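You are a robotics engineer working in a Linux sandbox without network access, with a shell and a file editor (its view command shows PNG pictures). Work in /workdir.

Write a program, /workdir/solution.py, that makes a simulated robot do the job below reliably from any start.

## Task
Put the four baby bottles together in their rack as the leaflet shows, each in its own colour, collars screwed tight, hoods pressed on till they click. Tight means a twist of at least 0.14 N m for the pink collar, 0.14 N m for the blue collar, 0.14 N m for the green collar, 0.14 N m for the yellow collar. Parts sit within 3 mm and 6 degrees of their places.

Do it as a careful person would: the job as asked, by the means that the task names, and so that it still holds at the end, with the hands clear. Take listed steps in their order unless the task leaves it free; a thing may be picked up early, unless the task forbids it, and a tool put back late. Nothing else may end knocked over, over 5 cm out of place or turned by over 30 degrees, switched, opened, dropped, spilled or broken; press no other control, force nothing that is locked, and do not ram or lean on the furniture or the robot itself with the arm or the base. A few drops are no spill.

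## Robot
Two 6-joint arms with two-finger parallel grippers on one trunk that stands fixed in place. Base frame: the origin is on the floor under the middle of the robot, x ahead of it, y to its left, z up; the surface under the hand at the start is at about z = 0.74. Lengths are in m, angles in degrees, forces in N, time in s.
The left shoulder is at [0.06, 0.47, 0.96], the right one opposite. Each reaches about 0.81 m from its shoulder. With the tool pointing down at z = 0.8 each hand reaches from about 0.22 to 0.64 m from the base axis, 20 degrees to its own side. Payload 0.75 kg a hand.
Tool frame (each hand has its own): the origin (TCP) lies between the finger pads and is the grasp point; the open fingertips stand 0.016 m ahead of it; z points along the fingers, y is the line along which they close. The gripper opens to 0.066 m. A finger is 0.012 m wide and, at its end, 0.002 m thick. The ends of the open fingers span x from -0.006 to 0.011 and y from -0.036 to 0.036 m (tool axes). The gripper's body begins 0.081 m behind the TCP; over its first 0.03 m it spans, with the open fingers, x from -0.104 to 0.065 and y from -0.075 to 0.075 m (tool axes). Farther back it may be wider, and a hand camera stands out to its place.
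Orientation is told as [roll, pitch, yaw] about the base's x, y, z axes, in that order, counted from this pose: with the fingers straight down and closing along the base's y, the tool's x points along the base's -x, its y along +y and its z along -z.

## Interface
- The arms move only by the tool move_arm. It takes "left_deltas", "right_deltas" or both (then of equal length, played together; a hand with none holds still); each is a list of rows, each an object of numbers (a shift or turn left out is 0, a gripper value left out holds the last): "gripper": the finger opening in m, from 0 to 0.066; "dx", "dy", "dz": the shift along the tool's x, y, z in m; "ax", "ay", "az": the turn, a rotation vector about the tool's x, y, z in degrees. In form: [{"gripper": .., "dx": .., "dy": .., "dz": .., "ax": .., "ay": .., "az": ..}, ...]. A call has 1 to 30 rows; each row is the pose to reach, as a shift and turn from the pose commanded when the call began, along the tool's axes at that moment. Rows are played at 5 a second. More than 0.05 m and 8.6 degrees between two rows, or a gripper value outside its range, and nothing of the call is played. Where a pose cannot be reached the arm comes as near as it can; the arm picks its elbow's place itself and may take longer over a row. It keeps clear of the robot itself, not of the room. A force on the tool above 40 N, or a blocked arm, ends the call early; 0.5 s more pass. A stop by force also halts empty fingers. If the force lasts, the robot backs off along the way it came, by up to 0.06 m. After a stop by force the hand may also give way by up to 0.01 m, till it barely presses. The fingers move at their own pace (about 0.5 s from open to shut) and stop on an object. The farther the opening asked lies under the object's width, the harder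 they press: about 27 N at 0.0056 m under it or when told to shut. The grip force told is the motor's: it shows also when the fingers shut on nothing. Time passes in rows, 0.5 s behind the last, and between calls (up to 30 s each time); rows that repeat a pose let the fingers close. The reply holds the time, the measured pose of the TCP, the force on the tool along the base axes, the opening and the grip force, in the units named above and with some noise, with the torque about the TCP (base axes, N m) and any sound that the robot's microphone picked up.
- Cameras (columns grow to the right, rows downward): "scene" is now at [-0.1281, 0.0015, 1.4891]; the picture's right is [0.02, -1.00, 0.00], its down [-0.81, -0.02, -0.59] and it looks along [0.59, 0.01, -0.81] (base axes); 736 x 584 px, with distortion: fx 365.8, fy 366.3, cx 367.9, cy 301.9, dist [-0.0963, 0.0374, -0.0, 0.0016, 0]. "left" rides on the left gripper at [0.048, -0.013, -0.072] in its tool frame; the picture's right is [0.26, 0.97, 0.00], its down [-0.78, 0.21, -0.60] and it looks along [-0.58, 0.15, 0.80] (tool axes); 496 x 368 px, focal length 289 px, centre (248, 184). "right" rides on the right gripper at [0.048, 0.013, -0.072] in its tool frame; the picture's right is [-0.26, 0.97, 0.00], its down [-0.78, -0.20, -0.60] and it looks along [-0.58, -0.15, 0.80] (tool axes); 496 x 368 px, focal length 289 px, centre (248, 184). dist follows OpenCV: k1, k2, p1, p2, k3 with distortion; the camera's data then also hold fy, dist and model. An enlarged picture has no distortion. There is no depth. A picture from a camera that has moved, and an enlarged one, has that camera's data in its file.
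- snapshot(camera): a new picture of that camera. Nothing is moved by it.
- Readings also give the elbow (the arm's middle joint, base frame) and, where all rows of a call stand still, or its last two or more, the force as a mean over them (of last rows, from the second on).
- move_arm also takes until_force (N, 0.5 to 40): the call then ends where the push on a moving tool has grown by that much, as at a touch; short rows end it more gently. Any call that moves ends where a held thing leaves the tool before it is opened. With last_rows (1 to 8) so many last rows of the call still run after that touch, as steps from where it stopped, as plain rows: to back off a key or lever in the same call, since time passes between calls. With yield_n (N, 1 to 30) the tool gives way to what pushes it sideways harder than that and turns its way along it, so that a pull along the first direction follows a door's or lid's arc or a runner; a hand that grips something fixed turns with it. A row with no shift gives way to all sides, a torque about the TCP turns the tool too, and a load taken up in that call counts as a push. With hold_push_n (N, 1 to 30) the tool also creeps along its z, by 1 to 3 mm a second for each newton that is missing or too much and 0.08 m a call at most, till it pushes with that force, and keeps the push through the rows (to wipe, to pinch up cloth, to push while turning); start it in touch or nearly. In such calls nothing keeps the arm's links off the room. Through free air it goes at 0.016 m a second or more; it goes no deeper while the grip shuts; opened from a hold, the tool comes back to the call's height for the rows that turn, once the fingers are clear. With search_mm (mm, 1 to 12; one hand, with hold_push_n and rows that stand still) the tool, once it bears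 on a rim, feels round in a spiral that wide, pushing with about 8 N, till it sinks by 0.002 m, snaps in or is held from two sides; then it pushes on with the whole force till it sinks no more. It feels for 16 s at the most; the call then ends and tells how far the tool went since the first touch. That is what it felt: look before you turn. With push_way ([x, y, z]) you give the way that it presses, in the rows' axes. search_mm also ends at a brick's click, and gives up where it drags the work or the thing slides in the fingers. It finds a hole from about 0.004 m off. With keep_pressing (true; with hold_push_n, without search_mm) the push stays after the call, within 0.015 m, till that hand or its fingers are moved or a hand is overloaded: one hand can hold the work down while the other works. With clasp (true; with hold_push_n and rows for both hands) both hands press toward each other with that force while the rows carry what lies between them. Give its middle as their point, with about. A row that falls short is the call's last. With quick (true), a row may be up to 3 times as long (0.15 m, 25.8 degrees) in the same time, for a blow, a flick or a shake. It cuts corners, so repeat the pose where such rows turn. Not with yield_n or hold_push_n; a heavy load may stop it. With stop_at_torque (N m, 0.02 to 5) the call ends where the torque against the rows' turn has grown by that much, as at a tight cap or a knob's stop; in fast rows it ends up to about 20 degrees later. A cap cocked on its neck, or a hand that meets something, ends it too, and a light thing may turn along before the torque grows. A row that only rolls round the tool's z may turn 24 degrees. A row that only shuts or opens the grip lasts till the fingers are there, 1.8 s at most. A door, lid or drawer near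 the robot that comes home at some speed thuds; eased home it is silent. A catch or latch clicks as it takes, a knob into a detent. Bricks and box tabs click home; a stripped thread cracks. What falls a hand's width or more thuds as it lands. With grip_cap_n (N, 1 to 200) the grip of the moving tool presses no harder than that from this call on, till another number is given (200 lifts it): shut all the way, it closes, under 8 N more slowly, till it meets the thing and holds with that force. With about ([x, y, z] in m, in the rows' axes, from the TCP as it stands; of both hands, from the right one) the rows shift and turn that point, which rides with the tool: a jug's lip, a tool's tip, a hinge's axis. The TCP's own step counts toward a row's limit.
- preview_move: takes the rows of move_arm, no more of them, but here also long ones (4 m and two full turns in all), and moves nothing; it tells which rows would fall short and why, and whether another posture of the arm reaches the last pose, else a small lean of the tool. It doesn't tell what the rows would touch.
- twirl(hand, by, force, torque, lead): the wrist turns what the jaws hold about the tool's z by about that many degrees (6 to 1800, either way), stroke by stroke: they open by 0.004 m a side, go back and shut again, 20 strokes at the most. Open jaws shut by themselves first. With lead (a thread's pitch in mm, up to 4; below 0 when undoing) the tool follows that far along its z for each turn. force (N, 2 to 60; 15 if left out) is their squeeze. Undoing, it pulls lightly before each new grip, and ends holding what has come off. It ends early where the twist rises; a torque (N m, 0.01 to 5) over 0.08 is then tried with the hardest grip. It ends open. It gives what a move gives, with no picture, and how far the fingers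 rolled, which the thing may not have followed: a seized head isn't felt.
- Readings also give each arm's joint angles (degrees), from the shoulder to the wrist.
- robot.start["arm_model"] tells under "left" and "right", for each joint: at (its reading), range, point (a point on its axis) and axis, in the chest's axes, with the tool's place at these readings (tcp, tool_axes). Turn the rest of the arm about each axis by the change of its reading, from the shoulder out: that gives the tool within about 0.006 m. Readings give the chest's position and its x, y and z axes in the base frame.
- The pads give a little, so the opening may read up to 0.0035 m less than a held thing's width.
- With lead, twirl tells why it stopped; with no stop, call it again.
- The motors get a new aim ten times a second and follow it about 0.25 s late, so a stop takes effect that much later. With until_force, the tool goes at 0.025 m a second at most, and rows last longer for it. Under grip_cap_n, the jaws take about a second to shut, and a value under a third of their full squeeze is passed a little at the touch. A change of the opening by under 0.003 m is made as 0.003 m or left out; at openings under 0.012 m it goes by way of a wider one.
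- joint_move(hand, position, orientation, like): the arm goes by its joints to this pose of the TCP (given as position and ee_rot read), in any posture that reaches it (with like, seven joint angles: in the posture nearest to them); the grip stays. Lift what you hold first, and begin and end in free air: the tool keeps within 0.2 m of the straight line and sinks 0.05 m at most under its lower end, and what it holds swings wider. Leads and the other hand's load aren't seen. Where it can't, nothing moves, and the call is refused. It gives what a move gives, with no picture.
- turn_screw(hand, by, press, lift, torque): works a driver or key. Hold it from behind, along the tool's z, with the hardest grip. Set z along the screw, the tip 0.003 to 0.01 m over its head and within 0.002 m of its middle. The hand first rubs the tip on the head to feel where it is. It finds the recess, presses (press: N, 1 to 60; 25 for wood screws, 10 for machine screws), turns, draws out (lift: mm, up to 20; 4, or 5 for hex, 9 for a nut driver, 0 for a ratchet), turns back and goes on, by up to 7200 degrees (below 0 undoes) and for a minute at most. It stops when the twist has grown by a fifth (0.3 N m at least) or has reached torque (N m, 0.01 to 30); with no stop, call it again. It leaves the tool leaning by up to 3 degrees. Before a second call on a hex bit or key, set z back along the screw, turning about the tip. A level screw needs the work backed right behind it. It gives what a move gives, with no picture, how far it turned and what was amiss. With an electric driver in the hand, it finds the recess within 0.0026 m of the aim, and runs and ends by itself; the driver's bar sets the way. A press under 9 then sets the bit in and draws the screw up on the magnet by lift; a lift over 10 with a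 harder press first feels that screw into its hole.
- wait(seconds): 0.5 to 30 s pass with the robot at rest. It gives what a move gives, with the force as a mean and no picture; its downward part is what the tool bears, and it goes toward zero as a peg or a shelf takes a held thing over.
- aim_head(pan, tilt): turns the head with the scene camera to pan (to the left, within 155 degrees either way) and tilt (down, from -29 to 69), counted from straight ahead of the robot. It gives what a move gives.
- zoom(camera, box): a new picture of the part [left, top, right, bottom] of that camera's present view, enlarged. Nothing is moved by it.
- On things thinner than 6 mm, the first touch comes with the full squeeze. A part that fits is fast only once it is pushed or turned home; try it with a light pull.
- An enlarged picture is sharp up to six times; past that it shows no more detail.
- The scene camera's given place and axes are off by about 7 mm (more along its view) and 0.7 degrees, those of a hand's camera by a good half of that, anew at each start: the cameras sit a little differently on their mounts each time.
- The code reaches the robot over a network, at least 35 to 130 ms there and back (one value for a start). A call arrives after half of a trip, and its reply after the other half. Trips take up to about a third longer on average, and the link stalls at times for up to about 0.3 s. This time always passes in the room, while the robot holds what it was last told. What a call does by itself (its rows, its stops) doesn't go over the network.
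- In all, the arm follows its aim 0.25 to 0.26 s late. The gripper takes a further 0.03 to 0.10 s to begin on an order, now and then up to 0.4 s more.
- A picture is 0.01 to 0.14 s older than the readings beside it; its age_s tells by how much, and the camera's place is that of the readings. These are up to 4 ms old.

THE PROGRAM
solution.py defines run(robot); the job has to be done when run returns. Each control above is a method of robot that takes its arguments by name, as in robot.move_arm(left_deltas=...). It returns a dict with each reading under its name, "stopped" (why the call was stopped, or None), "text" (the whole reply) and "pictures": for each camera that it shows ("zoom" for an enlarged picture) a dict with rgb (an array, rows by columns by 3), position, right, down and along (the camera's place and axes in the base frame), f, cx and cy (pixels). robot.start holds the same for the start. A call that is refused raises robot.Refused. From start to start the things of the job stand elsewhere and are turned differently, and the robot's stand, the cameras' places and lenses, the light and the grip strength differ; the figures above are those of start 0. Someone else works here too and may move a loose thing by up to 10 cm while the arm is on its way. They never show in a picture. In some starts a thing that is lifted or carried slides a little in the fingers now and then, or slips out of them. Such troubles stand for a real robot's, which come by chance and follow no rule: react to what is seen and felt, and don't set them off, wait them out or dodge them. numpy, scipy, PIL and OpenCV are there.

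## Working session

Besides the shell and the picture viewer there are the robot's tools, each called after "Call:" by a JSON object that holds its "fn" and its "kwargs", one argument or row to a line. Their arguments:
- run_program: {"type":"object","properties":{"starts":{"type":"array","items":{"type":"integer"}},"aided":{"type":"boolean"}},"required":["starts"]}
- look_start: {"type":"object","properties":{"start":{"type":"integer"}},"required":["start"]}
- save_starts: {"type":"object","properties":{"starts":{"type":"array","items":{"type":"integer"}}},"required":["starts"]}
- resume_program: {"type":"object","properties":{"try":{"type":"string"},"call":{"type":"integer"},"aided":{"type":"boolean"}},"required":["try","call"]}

Start 0 reads:
time_s: 0.0
left_position: [0.3383, 0.2463, 1.0512]
left_ee_rot: [0.5, 0.4, -0.1]
left_force: [-0.4, -0.2, 0.7]
left_torque: [-0.02, -0.01, -0.04]
left_grip_width: 0.066
left_grip_force: 0.0
left_joint angles: [38.9, 0.0, 0.0, 91.8, -0.1, 88.9, 38.7]
left_elbow: [0.106, 0.433, 1.2599]
right_position: [0.2866, -0.0439, 1.0584]
right_ee_rot: [-0.7, 0.4, 0.0]
right_force: [0.6, -0.5, -0.2]
right_torque: [0.0, 0.02, -0.01]
right_grip_width: 0.066
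right_grip_force: 0.0
right_joint angles: [62.0, 27.6, 0.0, 50.9, 0.1, 102.4, 61.9]
right_elbow: [0.1502, -0.301, 1.1981]
chest position: [0.0002, 0.0, 0.96]
chest axes: [[1.0, 0.0, 0.0], [0.0, 1.0, 0.0], [0.0, 0.0, 1.0]]
head pan, tilt: [1.1, 53.9]
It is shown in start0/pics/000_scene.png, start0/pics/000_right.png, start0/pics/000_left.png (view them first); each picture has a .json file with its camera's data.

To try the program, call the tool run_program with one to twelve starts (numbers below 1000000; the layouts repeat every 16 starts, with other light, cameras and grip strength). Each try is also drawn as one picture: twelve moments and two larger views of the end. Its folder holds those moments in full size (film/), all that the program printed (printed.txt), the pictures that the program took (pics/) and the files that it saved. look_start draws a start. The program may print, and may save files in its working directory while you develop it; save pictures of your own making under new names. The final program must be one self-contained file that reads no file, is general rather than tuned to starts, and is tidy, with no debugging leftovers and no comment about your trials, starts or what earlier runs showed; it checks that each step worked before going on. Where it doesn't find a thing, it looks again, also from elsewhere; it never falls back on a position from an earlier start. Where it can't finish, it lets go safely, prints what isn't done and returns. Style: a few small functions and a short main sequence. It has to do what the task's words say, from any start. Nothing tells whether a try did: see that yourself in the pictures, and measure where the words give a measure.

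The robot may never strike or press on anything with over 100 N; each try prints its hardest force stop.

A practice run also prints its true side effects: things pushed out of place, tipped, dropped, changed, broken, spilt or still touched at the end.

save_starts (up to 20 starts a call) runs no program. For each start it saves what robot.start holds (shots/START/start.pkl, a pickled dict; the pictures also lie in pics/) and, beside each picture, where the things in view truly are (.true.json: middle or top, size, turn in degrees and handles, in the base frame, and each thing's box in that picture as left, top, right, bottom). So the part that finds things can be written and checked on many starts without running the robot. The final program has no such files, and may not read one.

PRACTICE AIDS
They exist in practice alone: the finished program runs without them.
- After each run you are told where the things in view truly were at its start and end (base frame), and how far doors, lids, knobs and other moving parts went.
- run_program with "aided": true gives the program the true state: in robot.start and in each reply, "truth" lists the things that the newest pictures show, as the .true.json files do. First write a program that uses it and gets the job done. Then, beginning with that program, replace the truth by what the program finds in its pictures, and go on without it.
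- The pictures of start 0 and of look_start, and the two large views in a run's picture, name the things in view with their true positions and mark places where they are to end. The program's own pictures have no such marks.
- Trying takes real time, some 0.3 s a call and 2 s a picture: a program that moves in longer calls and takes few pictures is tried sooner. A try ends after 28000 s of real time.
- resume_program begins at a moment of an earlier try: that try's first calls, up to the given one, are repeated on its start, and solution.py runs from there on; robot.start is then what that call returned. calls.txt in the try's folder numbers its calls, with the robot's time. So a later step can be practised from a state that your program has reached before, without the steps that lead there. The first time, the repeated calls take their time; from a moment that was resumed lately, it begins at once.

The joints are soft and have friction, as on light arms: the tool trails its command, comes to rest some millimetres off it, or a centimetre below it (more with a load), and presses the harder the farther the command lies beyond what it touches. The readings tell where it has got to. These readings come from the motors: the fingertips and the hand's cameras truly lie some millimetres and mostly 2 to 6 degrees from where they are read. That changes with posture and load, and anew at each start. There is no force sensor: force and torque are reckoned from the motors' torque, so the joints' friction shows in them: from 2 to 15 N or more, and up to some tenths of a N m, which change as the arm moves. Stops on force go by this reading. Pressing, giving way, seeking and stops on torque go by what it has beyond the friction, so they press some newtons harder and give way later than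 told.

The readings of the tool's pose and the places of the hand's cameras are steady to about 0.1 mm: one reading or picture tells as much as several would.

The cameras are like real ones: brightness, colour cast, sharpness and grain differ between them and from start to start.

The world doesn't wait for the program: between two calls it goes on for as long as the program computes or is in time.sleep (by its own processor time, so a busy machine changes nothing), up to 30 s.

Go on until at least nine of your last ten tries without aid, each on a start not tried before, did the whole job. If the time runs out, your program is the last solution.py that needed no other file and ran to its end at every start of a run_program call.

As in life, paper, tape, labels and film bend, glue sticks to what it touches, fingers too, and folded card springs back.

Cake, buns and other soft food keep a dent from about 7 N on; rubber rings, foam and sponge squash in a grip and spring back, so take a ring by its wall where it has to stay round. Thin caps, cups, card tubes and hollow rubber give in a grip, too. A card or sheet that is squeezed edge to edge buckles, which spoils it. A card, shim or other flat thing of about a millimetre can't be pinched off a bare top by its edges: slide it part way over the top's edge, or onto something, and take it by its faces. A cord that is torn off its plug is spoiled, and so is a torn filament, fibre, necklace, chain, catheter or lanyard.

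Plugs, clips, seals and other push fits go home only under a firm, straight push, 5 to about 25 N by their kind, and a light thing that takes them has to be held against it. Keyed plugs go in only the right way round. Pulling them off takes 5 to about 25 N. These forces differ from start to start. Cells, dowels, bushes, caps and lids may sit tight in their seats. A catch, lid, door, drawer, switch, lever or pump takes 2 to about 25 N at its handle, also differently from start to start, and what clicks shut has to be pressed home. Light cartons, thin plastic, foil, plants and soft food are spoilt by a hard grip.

```bash
cd /workdir; ls -laR . | head -50; cat start0/pics/*.json; nproc; free -g; python3 -c "import numpy, scipy, cv2, PIL; print(numpy.__version__, scipy.__version__, cv2.__version__, PIL.__version__)"; python3 --version; pip list 2>/dev/null
```

```text
.:
total 16
drwxr-xr-x  4 agent agent 4096 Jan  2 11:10 .
drwxr-xr-x 22 root  root  4096 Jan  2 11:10 ..
drwxr-xr-x  2 agent agent 4096 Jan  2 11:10 pics
drwxr-xr-x  3 agent agent 4096 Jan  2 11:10 start0

./pics:
total 8
drwxr-xr-x 2 agent agent 4096 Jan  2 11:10 .
drwxr-xr-x 4 agent agent 4096 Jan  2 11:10 ..

./start0:
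total 12
drwxr-xr-x 3 agent agent 4096 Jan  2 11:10 .
drwxr-xr-x 4 agent agent 4096 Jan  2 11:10 ..
drwxr-xr-x 2 agent agent 4096 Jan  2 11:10 pics

./start0/pics:
total 1128
drwxr-xr-x 2 agent agent   4096 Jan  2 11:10 .
drwxr-xr-x 3 agent agent   4096 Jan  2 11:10 ..
-rw-r--r-- 1 agent agent    197 Jan  1  1970 000_left.json
-rw-r--r-- 1 agent agent 281162 Jan  1  1970 000_left.png
-rw-r--r-- 1 agent agent    199 Jan  1  1970 000_right.json
-rw-r--r-- 1 agent agent 258254 Jan  1  1970 000_right.png
-rw-r--r-- 1 agent agent    275 Jan  1  1970 000_scene.json
-rw-r--r-- 1 agent agent 588974 Jan  1  1970 000_scene.png
{"position": [0.2925, 0.2323, 1.1222], "right": [-0.255, 0.9669, 0.0108], "down": [0.7799, 0.1989, 0.5935], "along": [0.5717, 0.1598, -0.8048], "f": 289.3, "cx": 248.0, "cy": 184.0, "age_s": 0.098}{"position": [0.2388, -0.0314, 1.1309], "right": [0.2544, 0.967, -0.0126], "down": [0.7801, -0.1974, 0.5937], "along": [0.5717, -0.1608, -0.8046], "f": 289.3, "cx": 248.0, "cy": 184.0, "age_s": 0.09}{"position": [-0.1281, 0.0015, 1.4891], "right": [0.0197, -0.9998, 0.0], "down": [-0.8082, -0.0159, -0.5887], "along": [0.5886, 0.0116, -0.8084], "f": 365.8, "cx": 367.9, "cy": 301.9, "fy": 366.3, "dist": [-0.0963, 0.0374, -0.0, 0.0016, 0], "model": "radial", "age_s": 0.094}2
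               total        used        free      shared  buff/cache   available
Mem:               3           0           3           0           0           3
Swap:              0           0           0
2.3.5 1.16.1 4.12.0 12.3.0
Python 3.13.15
```

View /workdir/start0/pics/000_scene.png

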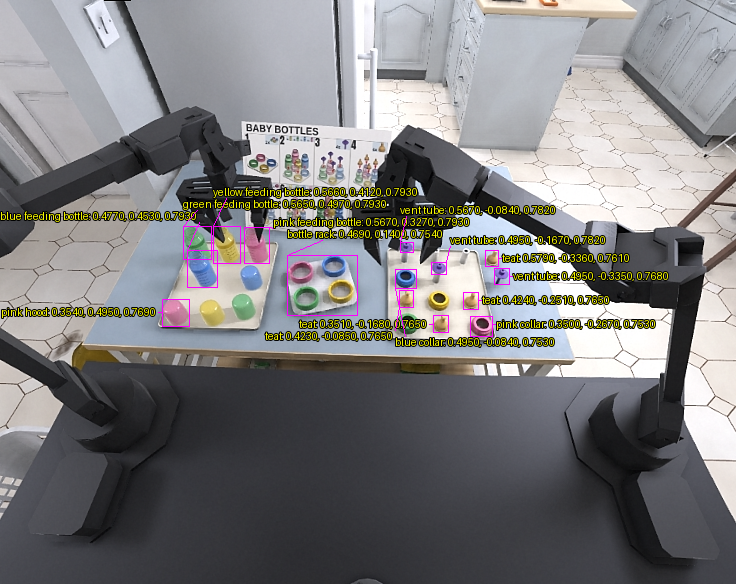

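View /workdir/start0/pics/000_right.png

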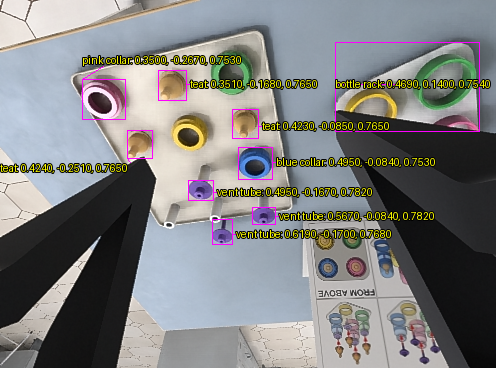

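View /workdir/start0/pics/000_left.png

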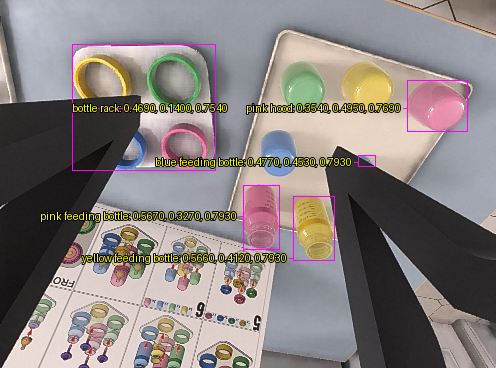

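Call:
{"fn": "save_starts", "kwargs": {
  "starts": [0,1,2,3,4,5,6,7,8,9,10,11,12,13,14,15]
}}

```text
shots/0: start.pkl, pics/000_scene.true.json, pics/000_right.true.json, pics/000_left.true.json
shots/1: start.pkl, pics/000_scene.true.json, pics/000_right.true.json, pics/000_left.true.json
shots/2: start.pkl, pics/000_scene.true.json, pics/000_right.true.json, pics/000_left.true.json
shots/3: start.pkl, pics/000_scene.true.json, pics/000_right.true.json, pics/000_left.true.json
shots/4: start.pkl, pics/000_scene.true.json, pics/000_right.true.json, pics/000_left.true.json
shots/5: start.pkl, pics/000_scene.true.json, pics/000_right.true.json, pics/000_left.true.json
shots/6: start.pkl, pics/000_scene.true.json, pics/000_right.true.json, pics/000_left.true.json
shots/7: start.pkl, pics/000_scene.true.json, pics/000_right.true.json, pics/000_left.true.json
shots/8: start.pkl, pics/000_scene.true.json, pics/000_right.true.json, pics/000_left.true.json
shots/9: start.pkl, pics/000_scene.true.json, pics/000_right.true.json, pics/000_left.true.json
shots/10: start.pkl, pics/000_scene.true.json, pics/000_right.true.json, pics/000_left.true.json
shots/11: start.pkl, pics/000_scene.true.json, pics/000_right.true.json, pics/000_left.true.json
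shots/12: start.pkl, pics/000_scene.true.json, pics/000_right.true.json, pics/000_left.true.json
shots/13: start.pkl, pics/000_scene.true.json, pics/000_right.true.json, pics/000_left.true.json
shots/14: start.pkl, pics/000_scene.true.json, pics/000_right.true.json, pics/000_left.true.json
shots/15: start.pkl, pics/000_scene.true.json, pics/000_right.true.json, pics/000_left.true.json
```

```bash
cd /workdir; ls -R shots | head -40; for f in shots/0/pics/*scene*.true.json; do python3 -m json.tool $f | head -150; done
```

```text
shots:
0
1
10
11
12
13
14
15
2
3
4
5
6
7
8
9

shots/0:
pics
start.pkl

shots/0/pics:
000_left.json
000_left.png
000_left.true.json
000_right.json
000_right.png
000_right.true.json
000_scene.json
000_scene.png
000_scene.true.json

shots/1:
pics
start.pkl

shots/1/pics:
000_left.json
000_left.png
{
    "time_s": 0.0,
    "things": [
        {
            "name": "bottle rack",
            "centre": [
                0.469,
                0.14,
                0.754
            ],
            "size": [
                0.17,
                0.17,
                0.029
            ],
            "yaw": -74.0,
            "tilt": 0,
            "foot_top_z": [
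                0.74,
                0.769
            ],
            "box": [
                287,
                255,
                357,
                315
            ]
        },
        {
            "name": "pink feeding bottle",
            "centre": [
                0.567,
                0.327,
                0.793
            ],
            "size": [
                0.052,
                0.052,
                0.098
            ],
            "yaw": -119.0,
            "tilt": 0,
            "foot_top_z": [
                0.744,
                0.842
            ],
            "box": [
                244,
                227,
                269,
                263
            ]
        },
        {
            "name": "vent tube",
            "centre": [
                0.495,
                -0.335,
                0.768
            ],
            "size": [
                0.037,
                0.037,
                0.056
            ],
            "yaw": 104.0,
            "tilt": 0,
            "foot_top_z": [
                0.74,
                0.796
            ],
            "box": [
                494,
                268,
                509,
                284
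            ]
        },
        {
            "name": "teat",
            "centre": [
                0.351,
                -0.168,
                0.765
            ],
            "size": [
                0.037,
                0.035,
                0.042
            ],
            "yaw": -90.0,
            "tilt": 0,
            "foot_top_z": [
                0.744,
                0.786
            ],
            "box": [
                433,
                315,
                448,
                332
            ]
        },
        {
            "name": "blue feeding bottle",
            "centre": [
                0.477,
                0.453,
                0.793
            ],
            "size": [
                0.052,
                0.052,
                0.098
            ],
            "yaw": -73.0,
            "tilt": 0,
            "foot_top_z": [
                0.744,
                0.842
            ],
            "box": [
                187,
                250,
                217,
                287
            ]
        },
        {
            "name": "vent tube",
            "centre": [
                0.567,
                -0.084,
                0.782
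            ],
            "size": [
                0.037,
                0.037,
                0.056
            ],
            "yaw": -90.0,
            "tilt": 0,
            "foot_top_z": [
                0.754,
                0.81
            ],
            "box": [
                400,
                242,
                413,
```

```bash
cd /workdir; cat > show_truth.py <<'E'
import json,sys,glob
for s in sys.argv[1:]:
    seen={}
    for f in sorted(glob.glob(f'shots/{s}/pics/*.true.json')):
        d=json.load(open(f))
        for k in d:
            if k not in('things','time_s'): print(k,d[k])
        for t in d['things']:
            seen[(t['name'],tuple(t.get('centre',[])))]=t
    print('start',s)
    for k in sorted(seen):
        t=seen[k]; print('  ',{a:b for a,b in t.items() if a!='box'})
E
python3 show_truth.py 0 1; python3 -c "
import pickle
d=pickle.load(open('shots/0/start.pkl','rb'))
for k,v in d.items():
    if k!='pictures': print(k,v)
    else:
        for c,p in v.items(): print(c,{a:(b if a!='rgb' else b.shape) for a,b in p.items()})
"
```

```text
start 0
   {'name': 'blue collar', 'centre': [0.495, -0.084, 0.753], 'size': [0.053, 0.053, 0.019], 'yaw': -90.0, 'tilt': 0, 'foot_top_z': [0.744, 0.763]}
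   {'name': 'blue feeding bottle', 'centre': [0.477, 0.453, 0.793], 'size': [0.052, 0.052, 0.098], 'yaw': -73.0, 'tilt': 0, 'foot_top_z': [0.744, 0.842]}
   {'name': 'bottle rack', 'centre': [0.469, 0.14, 0.754], 'size': [0.17, 0.17, 0.029], 'yaw': -74.0, 'tilt': 0, 'foot_top_z': [0.74, 0.769]}
   {'name': 'green feeding bottle', 'centre': [0.565, 0.497, 0.793], 'size': [0.052, 0.052, 0.098], 'yaw': -69.0, 'tilt': 0, 'foot_top_z': [0.744, 0.842]}
   {'name': 'pink collar', 'centre': [0.35, -0.267, 0.753], 'size': [0.053, 0.053, 0.019], 'yaw': -36.0, 'tilt': 0, 'foot_top_z': [0.744, 0.763]}
   {'name': 'pink feeding bottle', 'centre': [0.567, 0.327, 0.793], 'size': [0.052, 0.052, 0.098], 'yaw': -119.0, 'tilt': 0, 'foot_top_z': [0.744, 0.842]}
   {'name': 'pink hood', 'centre': [0.354, 0.495, 0.769], 'size': [0.053, 0.053, 0.05], 'yaw': -179.0, 'tilt': 0, 'foot_top_z': [0.744, 0.794]}
   {'name': 'teat', 'centre': [0.351, -0.168, 0.765], 'size': [0.037, 0.035, 0.042], 'yaw': -90.0, 'tilt': 0, 'foot_top_z': [0.744, 0.786]}
   {'name': 'teat', 'centre': [0.423, -0.085, 0.765], 'size': [0.037, 0.035, 0.042], 'yaw': -90.0, 'tilt': 0, 'foot_top_z': [0.744, 0.786]}
   {'name': 'teat', 'centre': [0.424, -0.251, 0.765], 'size': [0.037, 0.035, 0.042], 'yaw': -90.0, 'tilt': 0, 'foot_top_z': [0.744, 0.786]}
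   {'name': 'teat', 'centre': [0.579, -0.336, 0.761], 'size': [0.037, 0.035, 0.042], 'yaw': -127.0, 'tilt': 0, 'foot_top_z': [0.74, 0.782]}
   {'name': 'vent tube', 'centre': [0.495, -0.335, 0.768], 'size': [0.037, 0.037, 0.056], 'yaw': 104.0, 'tilt': 0, 'foot_top_z': [0.74, 0.796]}
   {'name': 'vent tube', 'centre': [0.495, -0.167, 0.782], 'size': [0.037, 0.037, 0.056], 'yaw': -90.0, 'tilt': 0, 'foot_top_z': [0.754, 0.81]}
   {'name': 'vent tube', 'centre': [0.567, -0.084, 0.782], 'size': [0.037, 0.037, 0.056], 'yaw': -90.0, 'tilt': 0, 'foot_top_z': [0.754, 0.81]}
   {'name': 'vent tube', 'centre': [0.619, -0.17, 0.768], 'size': [0.037, 0.037, 0.056], 'yaw': -5.0, 'tilt': 0, 'foot_top_z': [0.74, 0.796]}
   {'name': 'yellow feeding bottle', 'centre': [0.566, 0.412, 0.793], 'size': [0.052, 0.052, 0.098], 'yaw': -44.0, 'tilt': 0, 'foot_top_z': [0.744, 0.842]}
start 1
   {'name': 'blue collar', 'centre': [0.551, -0.24, 0.753], 'size': [0.053, 0.053, 0.019], 'yaw': -90.0, 'tilt': 0, 'foot_top_z': [0.744, 0.763]}
   {'name': 'blue feeding bottle', 'centre': [0.646, 0.417, 0.789], 'size': [0.052, 0.052, 0.098], 'yaw': -76.0, 'tilt': 0, 'foot_top_z': [0.74, 0.838]}
   {'name': 'bottle rack', 'centre': [0.549, -0.005, 0.754], 'size': [0.17, 0.17, 0.029], 'yaw': -88.0, 'tilt': 0, 'foot_top_z': [0.74, 0.769]}
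   {'name': 'green feeding bottle', 'centre': [0.577, 0.411, 0.789], 'size': [0.052, 0.052, 0.098], 'yaw': 6.0, 'tilt': 0, 'foot_top_z': [0.74, 0.838]}
   {'name': 'pink collar', 'centre': [0.407, -0.406, 0.753], 'size': [0.053, 0.053, 0.019], 'yaw': -90.0, 'tilt': 0, 'foot_top_z': [0.744, 0.763]}
   {'name': 'pink feeding bottle', 'centre': [0.613, 0.166, 0.793], 'size': [0.052, 0.052, 0.098], 'yaw': -121.0, 'tilt': 0, 'foot_top_z': [0.744, 0.842]}
   {'name': 'pink hood', 'centre': [0.474, 0.415, 0.765], 'size': [0.053, 0.053, 0.05], 'yaw': -12.0, 'tilt': 0, 'foot_top_z': [0.74, 0.79]}
   {'name': 'teat', 'centre': [0.407, -0.323, 0.765], 'size': [0.037, 0.035, 0.042], 'yaw': -90.0, 'tilt': 0, 'foot_top_z': [0.744, 0.786]}
   {'name': 'teat', 'centre': [0.479, -0.24, 0.765], 'size': [0.037, 0.035, 0.042], 'yaw': -90.0, 'tilt': 0, 'foot_top_z': [0.744, 0.786]}
   {'name': 'teat', 'centre': [0.492, -0.473, 0.761], 'size': [0.037, 0.035, 0.042], 'yaw': 49.0, 'tilt': 0, 'foot_top_z': [0.74, 0.782]}
   {'name': 'teat', 'centre': [0.633, -0.478, 0.761], 'size': [0.037, 0.035, 0.042], 'yaw': 3.0, 'tilt': 0, 'foot_top_z': [0.74, 0.782]}
   {'name': 'vent tube', 'centre': [0.544, -0.376, 0.772], 'size': [0.037, 0.037, 0.056], 'yaw': 6.0, 'tilt': 0, 'foot_top_z': [0.744, 0.8]}
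   {'name': 'vent tube', 'centre': [0.623, -0.323, 0.782], 'size': [0.037, 0.037, 0.056], 'yaw': -90.0, 'tilt': 0, 'foot_top_z': [0.754, 0.81]}
   {'name': 'vent tube', 'centre': [0.684, -0.299, 0.768], 'size': [0.037, 0.037, 0.056], 'yaw': -103.0, 'tilt': 0, 'foot_top_z': [0.74, 0.796]}
   {'name': 'vent tube', 'centre': [0.692, -0.234, 0.752], 'size': [0.037, 0.037, 0.056], 'yaw': -142.0, 'tilt': 70, 'foot_top_z': [0.723, 0.782]}
   {'name': 'yellow feeding bottle', 'centre': [0.621, 0.259, 0.793], 'size': [0.052, 0.052, 0.098], 'yaw': 14.0, 'tilt': 0, 'foot_top_z': [0.744, 0.842]}
stopped None
text time_s: 0.0
left_position: [0.3383, 0.2463, 1.0512]
left_ee_rot: [0.5, 0.4, -0.1]
left_force: [-0.4, -0.2, 0.7]
left_torque: [-0.02, -0.01, -0.04]
left_grip_width: 0.066
left_grip_force: 0.0
left_joint angles: [38.9, 0.0, 0.0, 91.8, -0.1, 88.9, 38.7]
left_elbow: [0.106, 0.433, 1.2599]
right_position: [0.2866, -0.0439, 1.0584]
right_ee_rot: [-0.7, 0.4, 0.0]
right_force: [0.6, -0.5, -0.2]
right_torque: [0.0, 0.02, -0.01]
right_grip_width: 0.066
right_grip_force: 0.0
right_joint angles: [62.0, 27.6, 0.0, 50.9, 0.1, 102.4, 61.9]
right_elbow: [0.1502, -0.301, 1.1981]
chest position: [0.0002, 0.0, 0.96]
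chest axes: [[1.0, 0.0, 0.0], [0.0, 1.0, 0.0], [0.0, 0.0, 1.0]]
head pan, tilt: [1.1, 53.9]
time_s 0.0
left_position [0.3383, 0.2463, 1.0512]
left_ee_rot [0.5, 0.4, -0.1]
left_force [-0.4, -0.2, 0.7]
left_torque [-0.02, -0.01, -0.04]
left_grip_width 0.066
left_grip_force 0.0
left_joint angles [38.9, 0.0, 0.0, 91.8, -0.1, 88.9, 38.7]
left_elbow [0.106, 0.433, 1.2599]
right_position [0.2866, -0.0439, 1.0584]
right_ee_rot [-0.7, 0.4, 0.0]
right_force [0.6, -0.5, -0.2]
right_torque [0.0, 0.02, -0.01]
right_grip_width 0.066
right_grip_force 0.0
right_joint angles [62.0, 27.6, 0.0, 50.9, 0.1, 102.4, 61.9]
right_elbow [0.1502, -0.301, 1.1981]
chest position [0.0002, 0.0, 0.96]
chest axes [[1.0, 0.0, 0.0], [0.0, 1.0, 0.0], [0.0, 0.0, 1.0]]
head pan, tilt [1.1, 53.9]
scene {'position': array([-0.1281,  0.0015,  1.4891]), 'right': array([ 0.0197, -0.9998,  0.    ]), 'down': array([-0.8082, -0.0159, -0.5887]), 'along': array([ 0.5886,  0.0116, -0.8084]), 'f': 365.8, 'cx': 367.9, 'cy': 301.9, 'fy': 366.3, 'dist': array([-0.0963,  0.0374, -0.    ,  0.0016,  0.    ]), 'model': 'radial', 'age_s': 0.094, 'rgb': (584, 736, 3)}
right {'position': array([ 0.2388, -0.0314,  1.1309]), 'right': array([ 0.2544,  0.967 , -0.0126]), 'down': array([ 0.7801, -0.1974,  0.5937]), 'along': array([ 0.5717, -0.1608, -0.8046]), 'f': 289.3, 'cx': 248.0, 'cy': 184.0, 'age_s': 0.09, 'rgb': (368, 496, 3)}
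left {'position': array([0.2925, 0.2323, 1.1222]), 'right': array([-0.255 ,  0.9669,  0.0108]), 'down': array([0.7799, 0.1989, 0.5935]), 'along': array([ 0.5717,  0.1598, -0.8048]), 'f': 289.3, 'cx': 248.0, 'cy': 184.0, 'age_s': 0.098, 'rgb': (368, 496, 3)}
arm_model {'left': {'at': [38.86, -0.02, 0.0, 91.79, -0.09, 88.89, 38.72], 'range': [[-175.0, 175.0], [-104.0, 70.0], [0.0, 0.0], [2.0, 178.0], [-175.0, 175.0], [-105.0, 126.0], [-175.0, 175.0]], 'point': [[0.06, 0.47, -0.0481], [0.06, 0.47, 0.0], [0.06, 0.47, 0.0], [0.1063, 0.4327, 0.3], [0.2619, 0.3073, 0.2939], [0.3398, 0.2446, 0.2908], [0.339, 0.2455, 0.1861]], 'axis': [[0.0, 0.0, -1.0], [0.6274, 0.7787, 0.0], [0.0, 0.0, 0.0], [0.6274, 0.7787, 0.0], [-0.7783, 0.6271, 0.0308], [0.6275, 0.7786, 0.0017], [0.0078, -0.0084, 0.9999]], 'slides': [False, False, False, False, False, False, False], 'tcp': [0.3383, 0.2463, 0.0911], 'tool_axes': [[-1.0, 0.0017, 0.0071], [0.0018, 1.0, 0.0084], [-0.007, 0.0084, -0.9999]]}, 'right': {'at': [61.98, 27.57, 0.0, 50.9, 0.08, 102.39, 61.9], 'range': [[-175.0, 175.0], [-104.0, 70.0], [0.0, 0.0], [2.0, 178.0], [-175.0, 175.0], [-105.0, 126.0], [-175.0, 175.0]], 'point': [[0.06, -0.47, -0.048], [0.06, -0.47, 0.0], [0.06, -0.47, 0.0], [0.15, -0.3008, 0.2384], [0.2421, -0.1278, 0.2783], [0.2881, -0.0413, 0.2983], [0.2873, -0.0426, 0.1935]], 'axis': [[0.0, 0.0, 1.0], [-0.8828, 0.4698, 0.0], [0.0, 0.0, 0.0], [-0.8828, 0.4698, 0.0], [0.4604, 0.865, 0.1997], [-0.8829, 0.4696, 0.0014], [-0.0083, -0.0127, -0.9999]], 'slides': [False, False, False, False, False, False, False], 'tcp': [0.2866, -0.0438, 0.0986], 'tool_axes': [[-1.0, -0.0008, 0.0075], [-0.0009, 0.9999, -0.0126], [-0.0075, -0.0127, -0.9999]]}}
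```

```bash
cd /workdir; mkdir -p v; python3 -c "
from PIL import Image
W,H=520,280
for k in range(2):
    im=Image.new('RGB',(W*3//2*2,H*3//2*4))
    for i in range(8):
        a=Image.open(f'shots/{k*8+i}/pics/000_scene.png').crop((110,100,110+W,100+H)).resize((W*3//2,H*3//2),Image.LANCZOS)
        im.paste(a,((i%2)*W*3//2,(i//2)*H*3//2))
    im.save(f'v/all{k}.png')
"
cat > solution.py <<'E'
import numpy as np, cv2
def save(name, p):
    cv2.imwrite(name, p['rgb'][:, :, ::-1])
def run(robot):
    print([m for m in dir(robot) if not m.startswith('_')])
    r = robot.joint_move(hand='left', position=[0.25,0.55,1.05], orientation=[0,0,0])
    print(r['text'])
    r = robot.joint_move(hand='right', position=[0.25,-0.55,1.05], orientation=[0,0,0])
    print(r['text'])
    r = robot.snapshot(camera='scene')
    print(r['text'])
    for box in ([235,110,400,240],[240,115,320,178],[315,120,395,183],[240,170,320,233],[315,170,395,233],[150,210,290,335],[275,240,370,320],[380,225,520,345]):
        r = robot.zoom(camera='scene', box=box)
        print(r['text'], {k:(v if k!='rgb' else v.shape) for k,v in r['pictures']['zoom'].items()})
E
```

```text
(no output)
```

Call:
{"fn": "run_program", "kwargs": {
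  "starts": [0],
  "aided": true
}}

```text
start 0: the program ran to its end; ended at 6 s after 11 calls; force stops 0; side effects: none; picture: runs/002_start0/film.png
truly, at the start (base frame, m): bottle rack middle [0.469, 0.14, 0.754], turned -74.0 degrees; pink feeding bottle middle [0.567, 0.327, 0.793], turned -119.0 degrees; vent tube middle [0.495, -0.335, 0.768], turned 104.0 degrees; teat middle [0.351, -0.168, 0.765], turned -90.0 degrees; blue feeding bottle middle [0.477, 0.453, 0.793], turned -73.0 degrees; vent tube middle [0.567, -0.084, 0.782], turned -90.0 degrees; teat middle [0.423, -0.085, 0.765], turned -90.0 degrees; green feeding bottle middle [0.565, 0.497, 0.793], turned -69.0 degrees; vent tube middle [0.619, -0.17, 0.768], turned -5.0 degrees; teat middle [0.424, -0.251, 0.765], turned -90.0 degrees; yellow feeding bottle middle [0.566, 0.412, 0.793], turned -44.0 degrees; vent tube middle [0.495, -0.167, 0.782], turned -90.0 degrees; teat middle [0.579, -0.336, 0.761], turned -127.0 degrees; pink collar middle [0.35, -0.267, 0.753], turned -36.0 degrees; pink hood middle [0.354, 0.495, 0.769], turned -179.0 degrees; blue collar middle [0.495, -0.084, 0.753], turned -90.0 degrees
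truly, at the end (base frame, m): bottle rack middle [0.469, 0.14, 0.754], turned -74.0 degrees; pink feeding bottle middle [0.567, 0.327, 0.793], turned -119.0 degrees; vent tube middle [0.495, -0.335, 0.768], turned 104.0 degrees; teat middle [0.351, -0.168, 0.765], turned -90.0 degrees; blue feeding bottle middle [0.477, 0.453, 0.793], turned -73.0 degrees; vent tube middle [0.567, -0.084, 0.782], turned -90.0 degrees; teat middle [0.423, -0.085, 0.765], turned -90.0 degrees; green feeding bottle middle [0.565, 0.497, 0.793], turned -69.0 degrees; vent tube middle [0.619, -0.17, 0.768], turned -5.0 degrees; teat middle [0.424, -0.251, 0.765], turned -90.0 degrees; yellow feeding bottle middle [0.566, 0.412, 0.793], turned -44.0 degrees; vent tube middle [0.495, -0.167, 0.782], turned -90.0 degrees; teat middle [0.579, -0.336, 0.761], turned -127.0 degrees; pink collar middle [0.35, -0.267, 0.753], turned -36.0 degrees; pink hood middle [0.354, 0.495, 0.769], turned -179.0 degrees; blue collar middle [0.495, -0.084, 0.753], turned -90.0 degrees
.0, 0.0, 1.0]]
head pan, tilt: [1.1, 53.9]
taken
4.26 times; it has an f, cx and cy of its own {'position': array([-0.1281,  0.0015,  1.4891]), 'right': array([ 0.0197, -0.9998,  0.    ]), 'down': array([-0.8082, -0.0159, -0.5887]), 'along': array([ 0.5886,  0.0116, -0.8084]), 'f': 1557.0, 'cx': 592.2, 'cy': 846.4, 'age_s': 0.1, 'rgb': (582, 736, 3)}
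8.57 times; it has an f, cx and cy of its own {'position': array([-0.1281,  0.0015,  1.4891]), 'right': array([ 0.0197, -0.9998,  0.    ]), 'down': array([-0.8082, -0.0159, -0.5887]), 'along': array([ 0.5886,  0.0116, -0.8084]), 'f': 3134.2, 'cx': 1144.5, 'cy': 1656.1, 'age_s': 0.107, 'rgb': (582, 736, 3)}
8.79 times; it has an f, cx and cy of its own {'position': array([-0.1281,  0.0015,  1.4891]), 'right': array([ 0.0197, -0.9998,  0.    ]), 'down': array([-0.8082, -0.0159, -0.5887]), 'along': array([ 0.5886,  0.0116, -0.8084]), 'f': 3213.7, 'cx': 486.1, 'cy': 1635.9, 'age_s': 0.104, 'rgb': (582, 736, 3)}
8.86 times; it has an f, cx and cy of its own {'position': array([-0.1281,  0.0015,  1.4891]), 'right': array([ 0.0197, -0.9998,  0.    ]), 'down': array([-0.8082, -0.0159, -0.5887]), 'along': array([ 0.5886,  0.0116, -0.8084]), 'f': 3239.7, 'cx': 1162.3, 'cy': 1195.3, 'age_s': 0.1, 'rgb': (582, 736, 3)}
9.01 times; it has an f, cx and cy of its own {'position': array([-0.1281,  0.0015,  1.4891]), 'right': array([ 0.0197, -0.9998,  0.    ]), 'down': array([-0.8082, -0.0159, -0.5887]), 'along': array([ 0.5886,  0.0116, -0.8084]), 'f': 3297.4, 'cx': 487.2, 'cy': 1204.6, 'age_s': 0.107, 'rgb': (582, 736, 3)}
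4.49 times; it has an f, cx and cy of its own {'position': array([-0.1281,  0.0015,  1.4891]), 'right': array([ 0.0197, -0.9998,  0.    ]), 'down': array([-0.8082, -0.0159, -0.5887]), 'along': array([ 0.5886,  0.0116, -0.8084]), 'f': 1643.0, 'cx': 1053.1, 'cy': 428.5, 'age_s': 0.104, 'rgb': (582, 736, 3)}
7.22 times; it has an f, cx and cy of its own {'position': array([-0.1281,  0.0015,  1.4891]), 'right': array([ 0.0197, -0.9998,  0.    ]), 'down': array([-0.8082, -0.0159, -0.5887]), 'along': array([ 0.5886,  0.0116, -0.8084]), 'f': 2642.2, 'cx': 699.0, 'cy': 450.6, 'age_s': 0.101, 'rgb': (582, 736, 3)}
4.78 times; it has an f, cx and cy of its own {'position': array([-0.1281,  0.0015,  1.4891]), 'right': array([ 0.0197, -0.9998,  0.    ]), 'down': array([-0.8082, -0.0159, -0.5887]), 'along': array([ 0.5886,  0.0116, -0.8084]), 'f': 1746.8, 'cx': -30.7, 'cy': 373.5, 'age_s': 0.108, 'rgb': (582, 736, 3)}
```

View /workdir/v/all0.png

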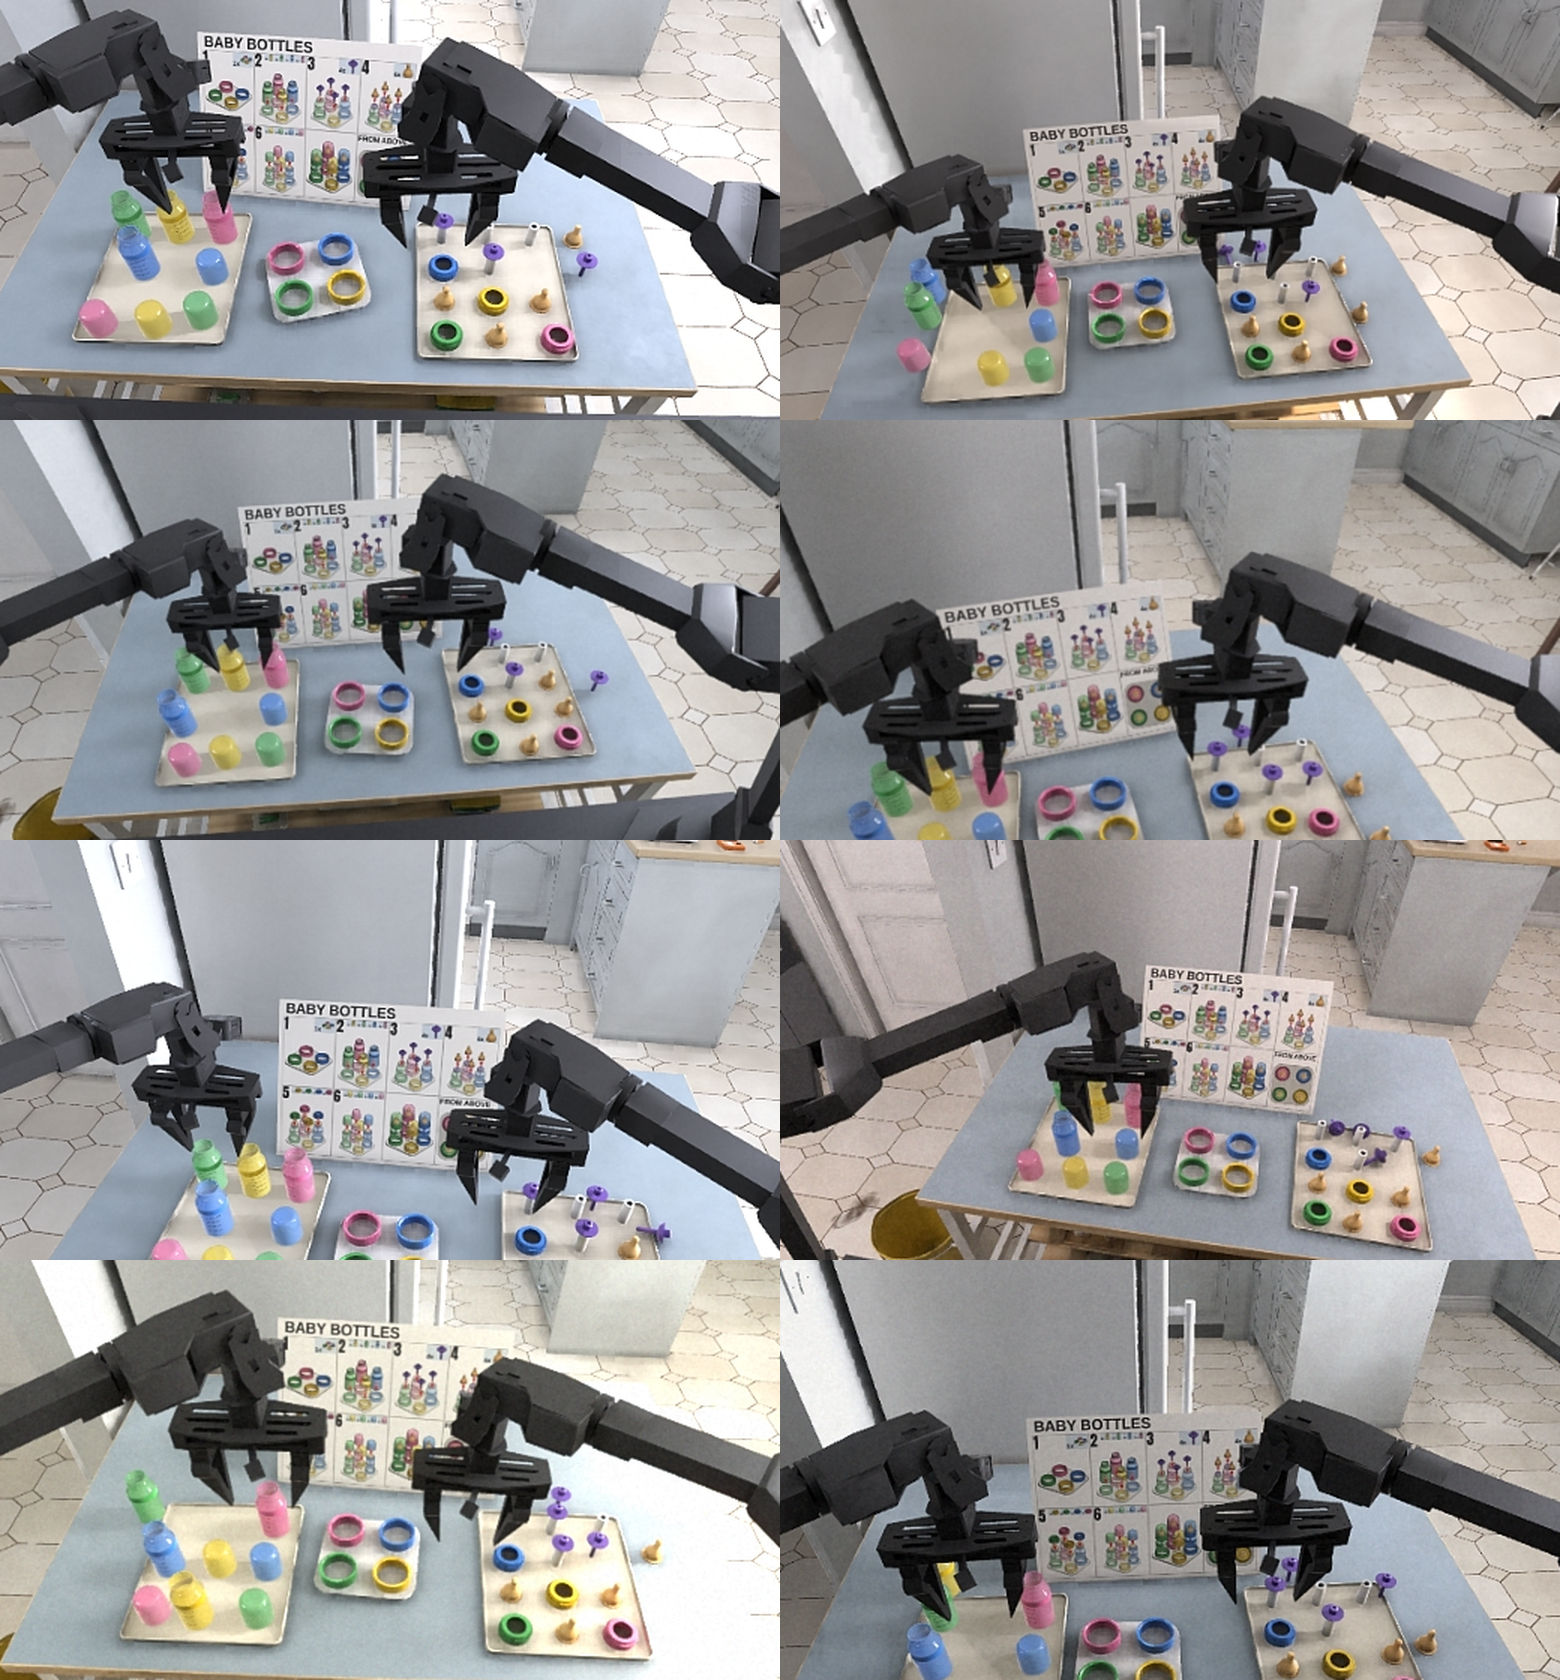

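View /workdir/v/all1.png

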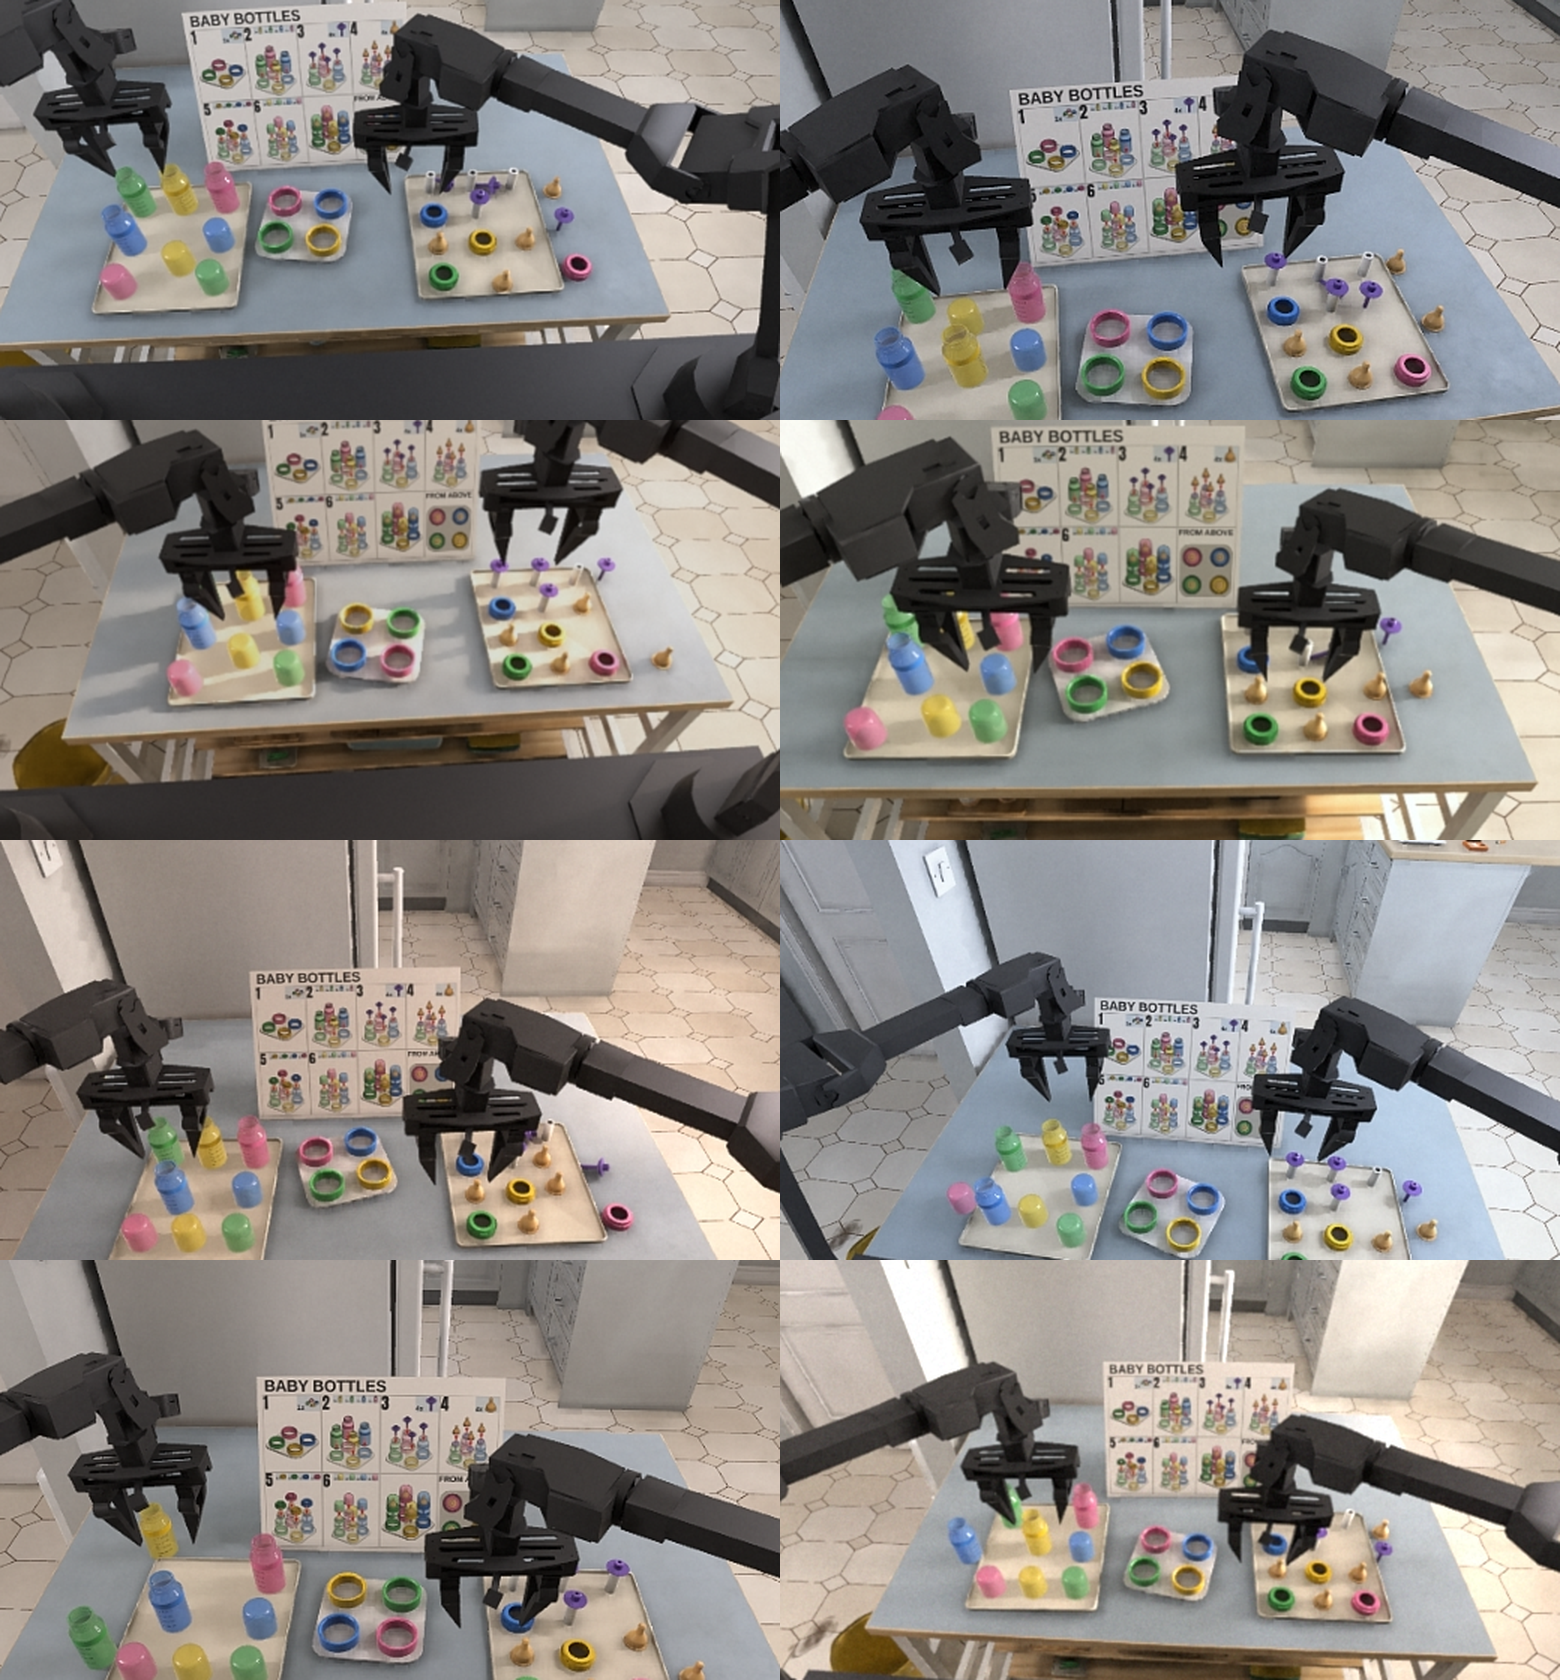

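```bash
cd /workdir; ls runs/002_start0 runs/002_start0/pics; cat runs/002_start0/calls.txt; head -40 runs/002_start0/printed.txt; python3 -c "
from PIL import Image
import glob
f=sorted(glob.glob('runs/002_start0/pics/*zoom*.png'))
print(f)
im=Image.new('RGB',(736*2,582*2))
for i in range(4): im.paste(Image.open(f[1+i]),((i%2)*736,(i//2)*582))
im.save('v/leaf.png')
im=Image.new('RGB',(736*2,582*2))
for i,k in enumerate([0,5,6,7]): im.paste(Image.open(f[k]),((i%2)*736,(i//2)*582))
im.save('v/parts.png')
"
```

```text
runs/002_start0:
calls.txt
film
film.png
pics
printed.txt
solution.py

runs/002_start0/pics:
000_left.json
000_left.png
000_right.json
000_right.png
000_scene.json
000_scene.png
003_scene.json
003_scene.png
004_zoom.json
004_zoom.png
005_zoom.json
005_zoom.png
006_zoom.json
006_zoom.png
007_zoom.json
007_zoom.png
008_zoom.json
008_zoom.png
009_zoom.json
009_zoom.png
010_zoom.json
010_zoom.png
011_zoom.json
011_zoom.png
1 2.0 s joint_move
2 4.5 s joint_move
3 4.6 s snapshot
4 4.7 s zoom
5 4.8 s zoom
6 5.0 s zoom
7 5.1 s zoom
8 5.2 s zoom
9 5.4 s zoom
10 5.5 s zoom
11 5.6 s zoom
['Refused', 'start']
time_s: 2.0
left_position: [0.2532, 0.5503, 1.0465]
left_ee_rot: [-0.3, 0.6, -0.1]
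left_force: [4.4, 1.2, 2.5]
left_torque: [0.06, -0.12, 0.03]
left_grip_width: 0.066
left_grip_force: 0.0
left_joint angles: [-22.5, -28.0, 0.0, 119.2, 0.0, 89.5, -22.7]
left_elbow: [-0.021, 0.4361, 1.2531]
right_position: [0.2861, -0.0446, 1.0591]
right_ee_rot: [-1.0, 0.6, 0.0]
right_force: [-1.5, -4.2, -1.8]
right_torque: [0.03, 0.0, 0.01]
right_grip_width: 0.066
right_grip_force: 0.1
right_joint angles: [62.0, 27.6, 0.0, 50.8, 0.1, 102.7, 61.9]
right_elbow: [0.1502, -0.301, 1.1981]
chest position: [0.0002, 0.0, 0.96]
chest axes: [[1.0, 0.0, 0.0], [0.0, 1.0, 0.0], [0.0, 0.0, 1.0]]
head pan, tilt: [1.1, 53.9]
time_s: 4.5
left_position: [0.2528, 0.5507, 1.0464]
left_ee_rot: [-0.3, 0.6, -0.1]
left_force: [5.0, 1.4, 1.9]
left_torque: [0.07, -0.14, 0.02]
left_grip_width: 0.066
left_grip_force: 0.0
left_joint angles: [-22.7, -28.0, 0.0, 119.3, 0.0, 89.5, -22.8]
left_elbow: [-0.022, 0.4361, 1.2531]
right_position: [0.2515, -0.5505, 1.0464]
right_ee_rot: [0.3, 1.1, -0.1]
right_force: [4.7, 0.1, 2.4]
right_torque: [-0.02, 0.18, 0.01]
right_grip_width: 0.066
right_grip_force: 0.0
right_joint angles: [-22.6, -27.9, 0.0, 119.3, -0.1, 89.8, -22.6]
right_elbow: [-0.0211, -0.436, 1.253]
chest position: [0.0002, 0.0, 0.96]
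chest axes: [[1.0, -0.0001, 0.0], [0.0001, 1.0, 0.0], [0.0, 0.0, 1.0]]
['runs/002_start0/pics/004_zoom.png', 'runs/002_start0/pics/005_zoom.png', 'runs/002_start0/pics/006_zoom.png', 'runs/002_start0/pics/007_zoom.png', 'runs/002_start0/pics/008_zoom.png', 'runs/002_start0/pics/009_zoom.png', 'runs/002_start0/pics/010_zoom.png', 'runs/002_start0/pics/011_zoom.png']
```

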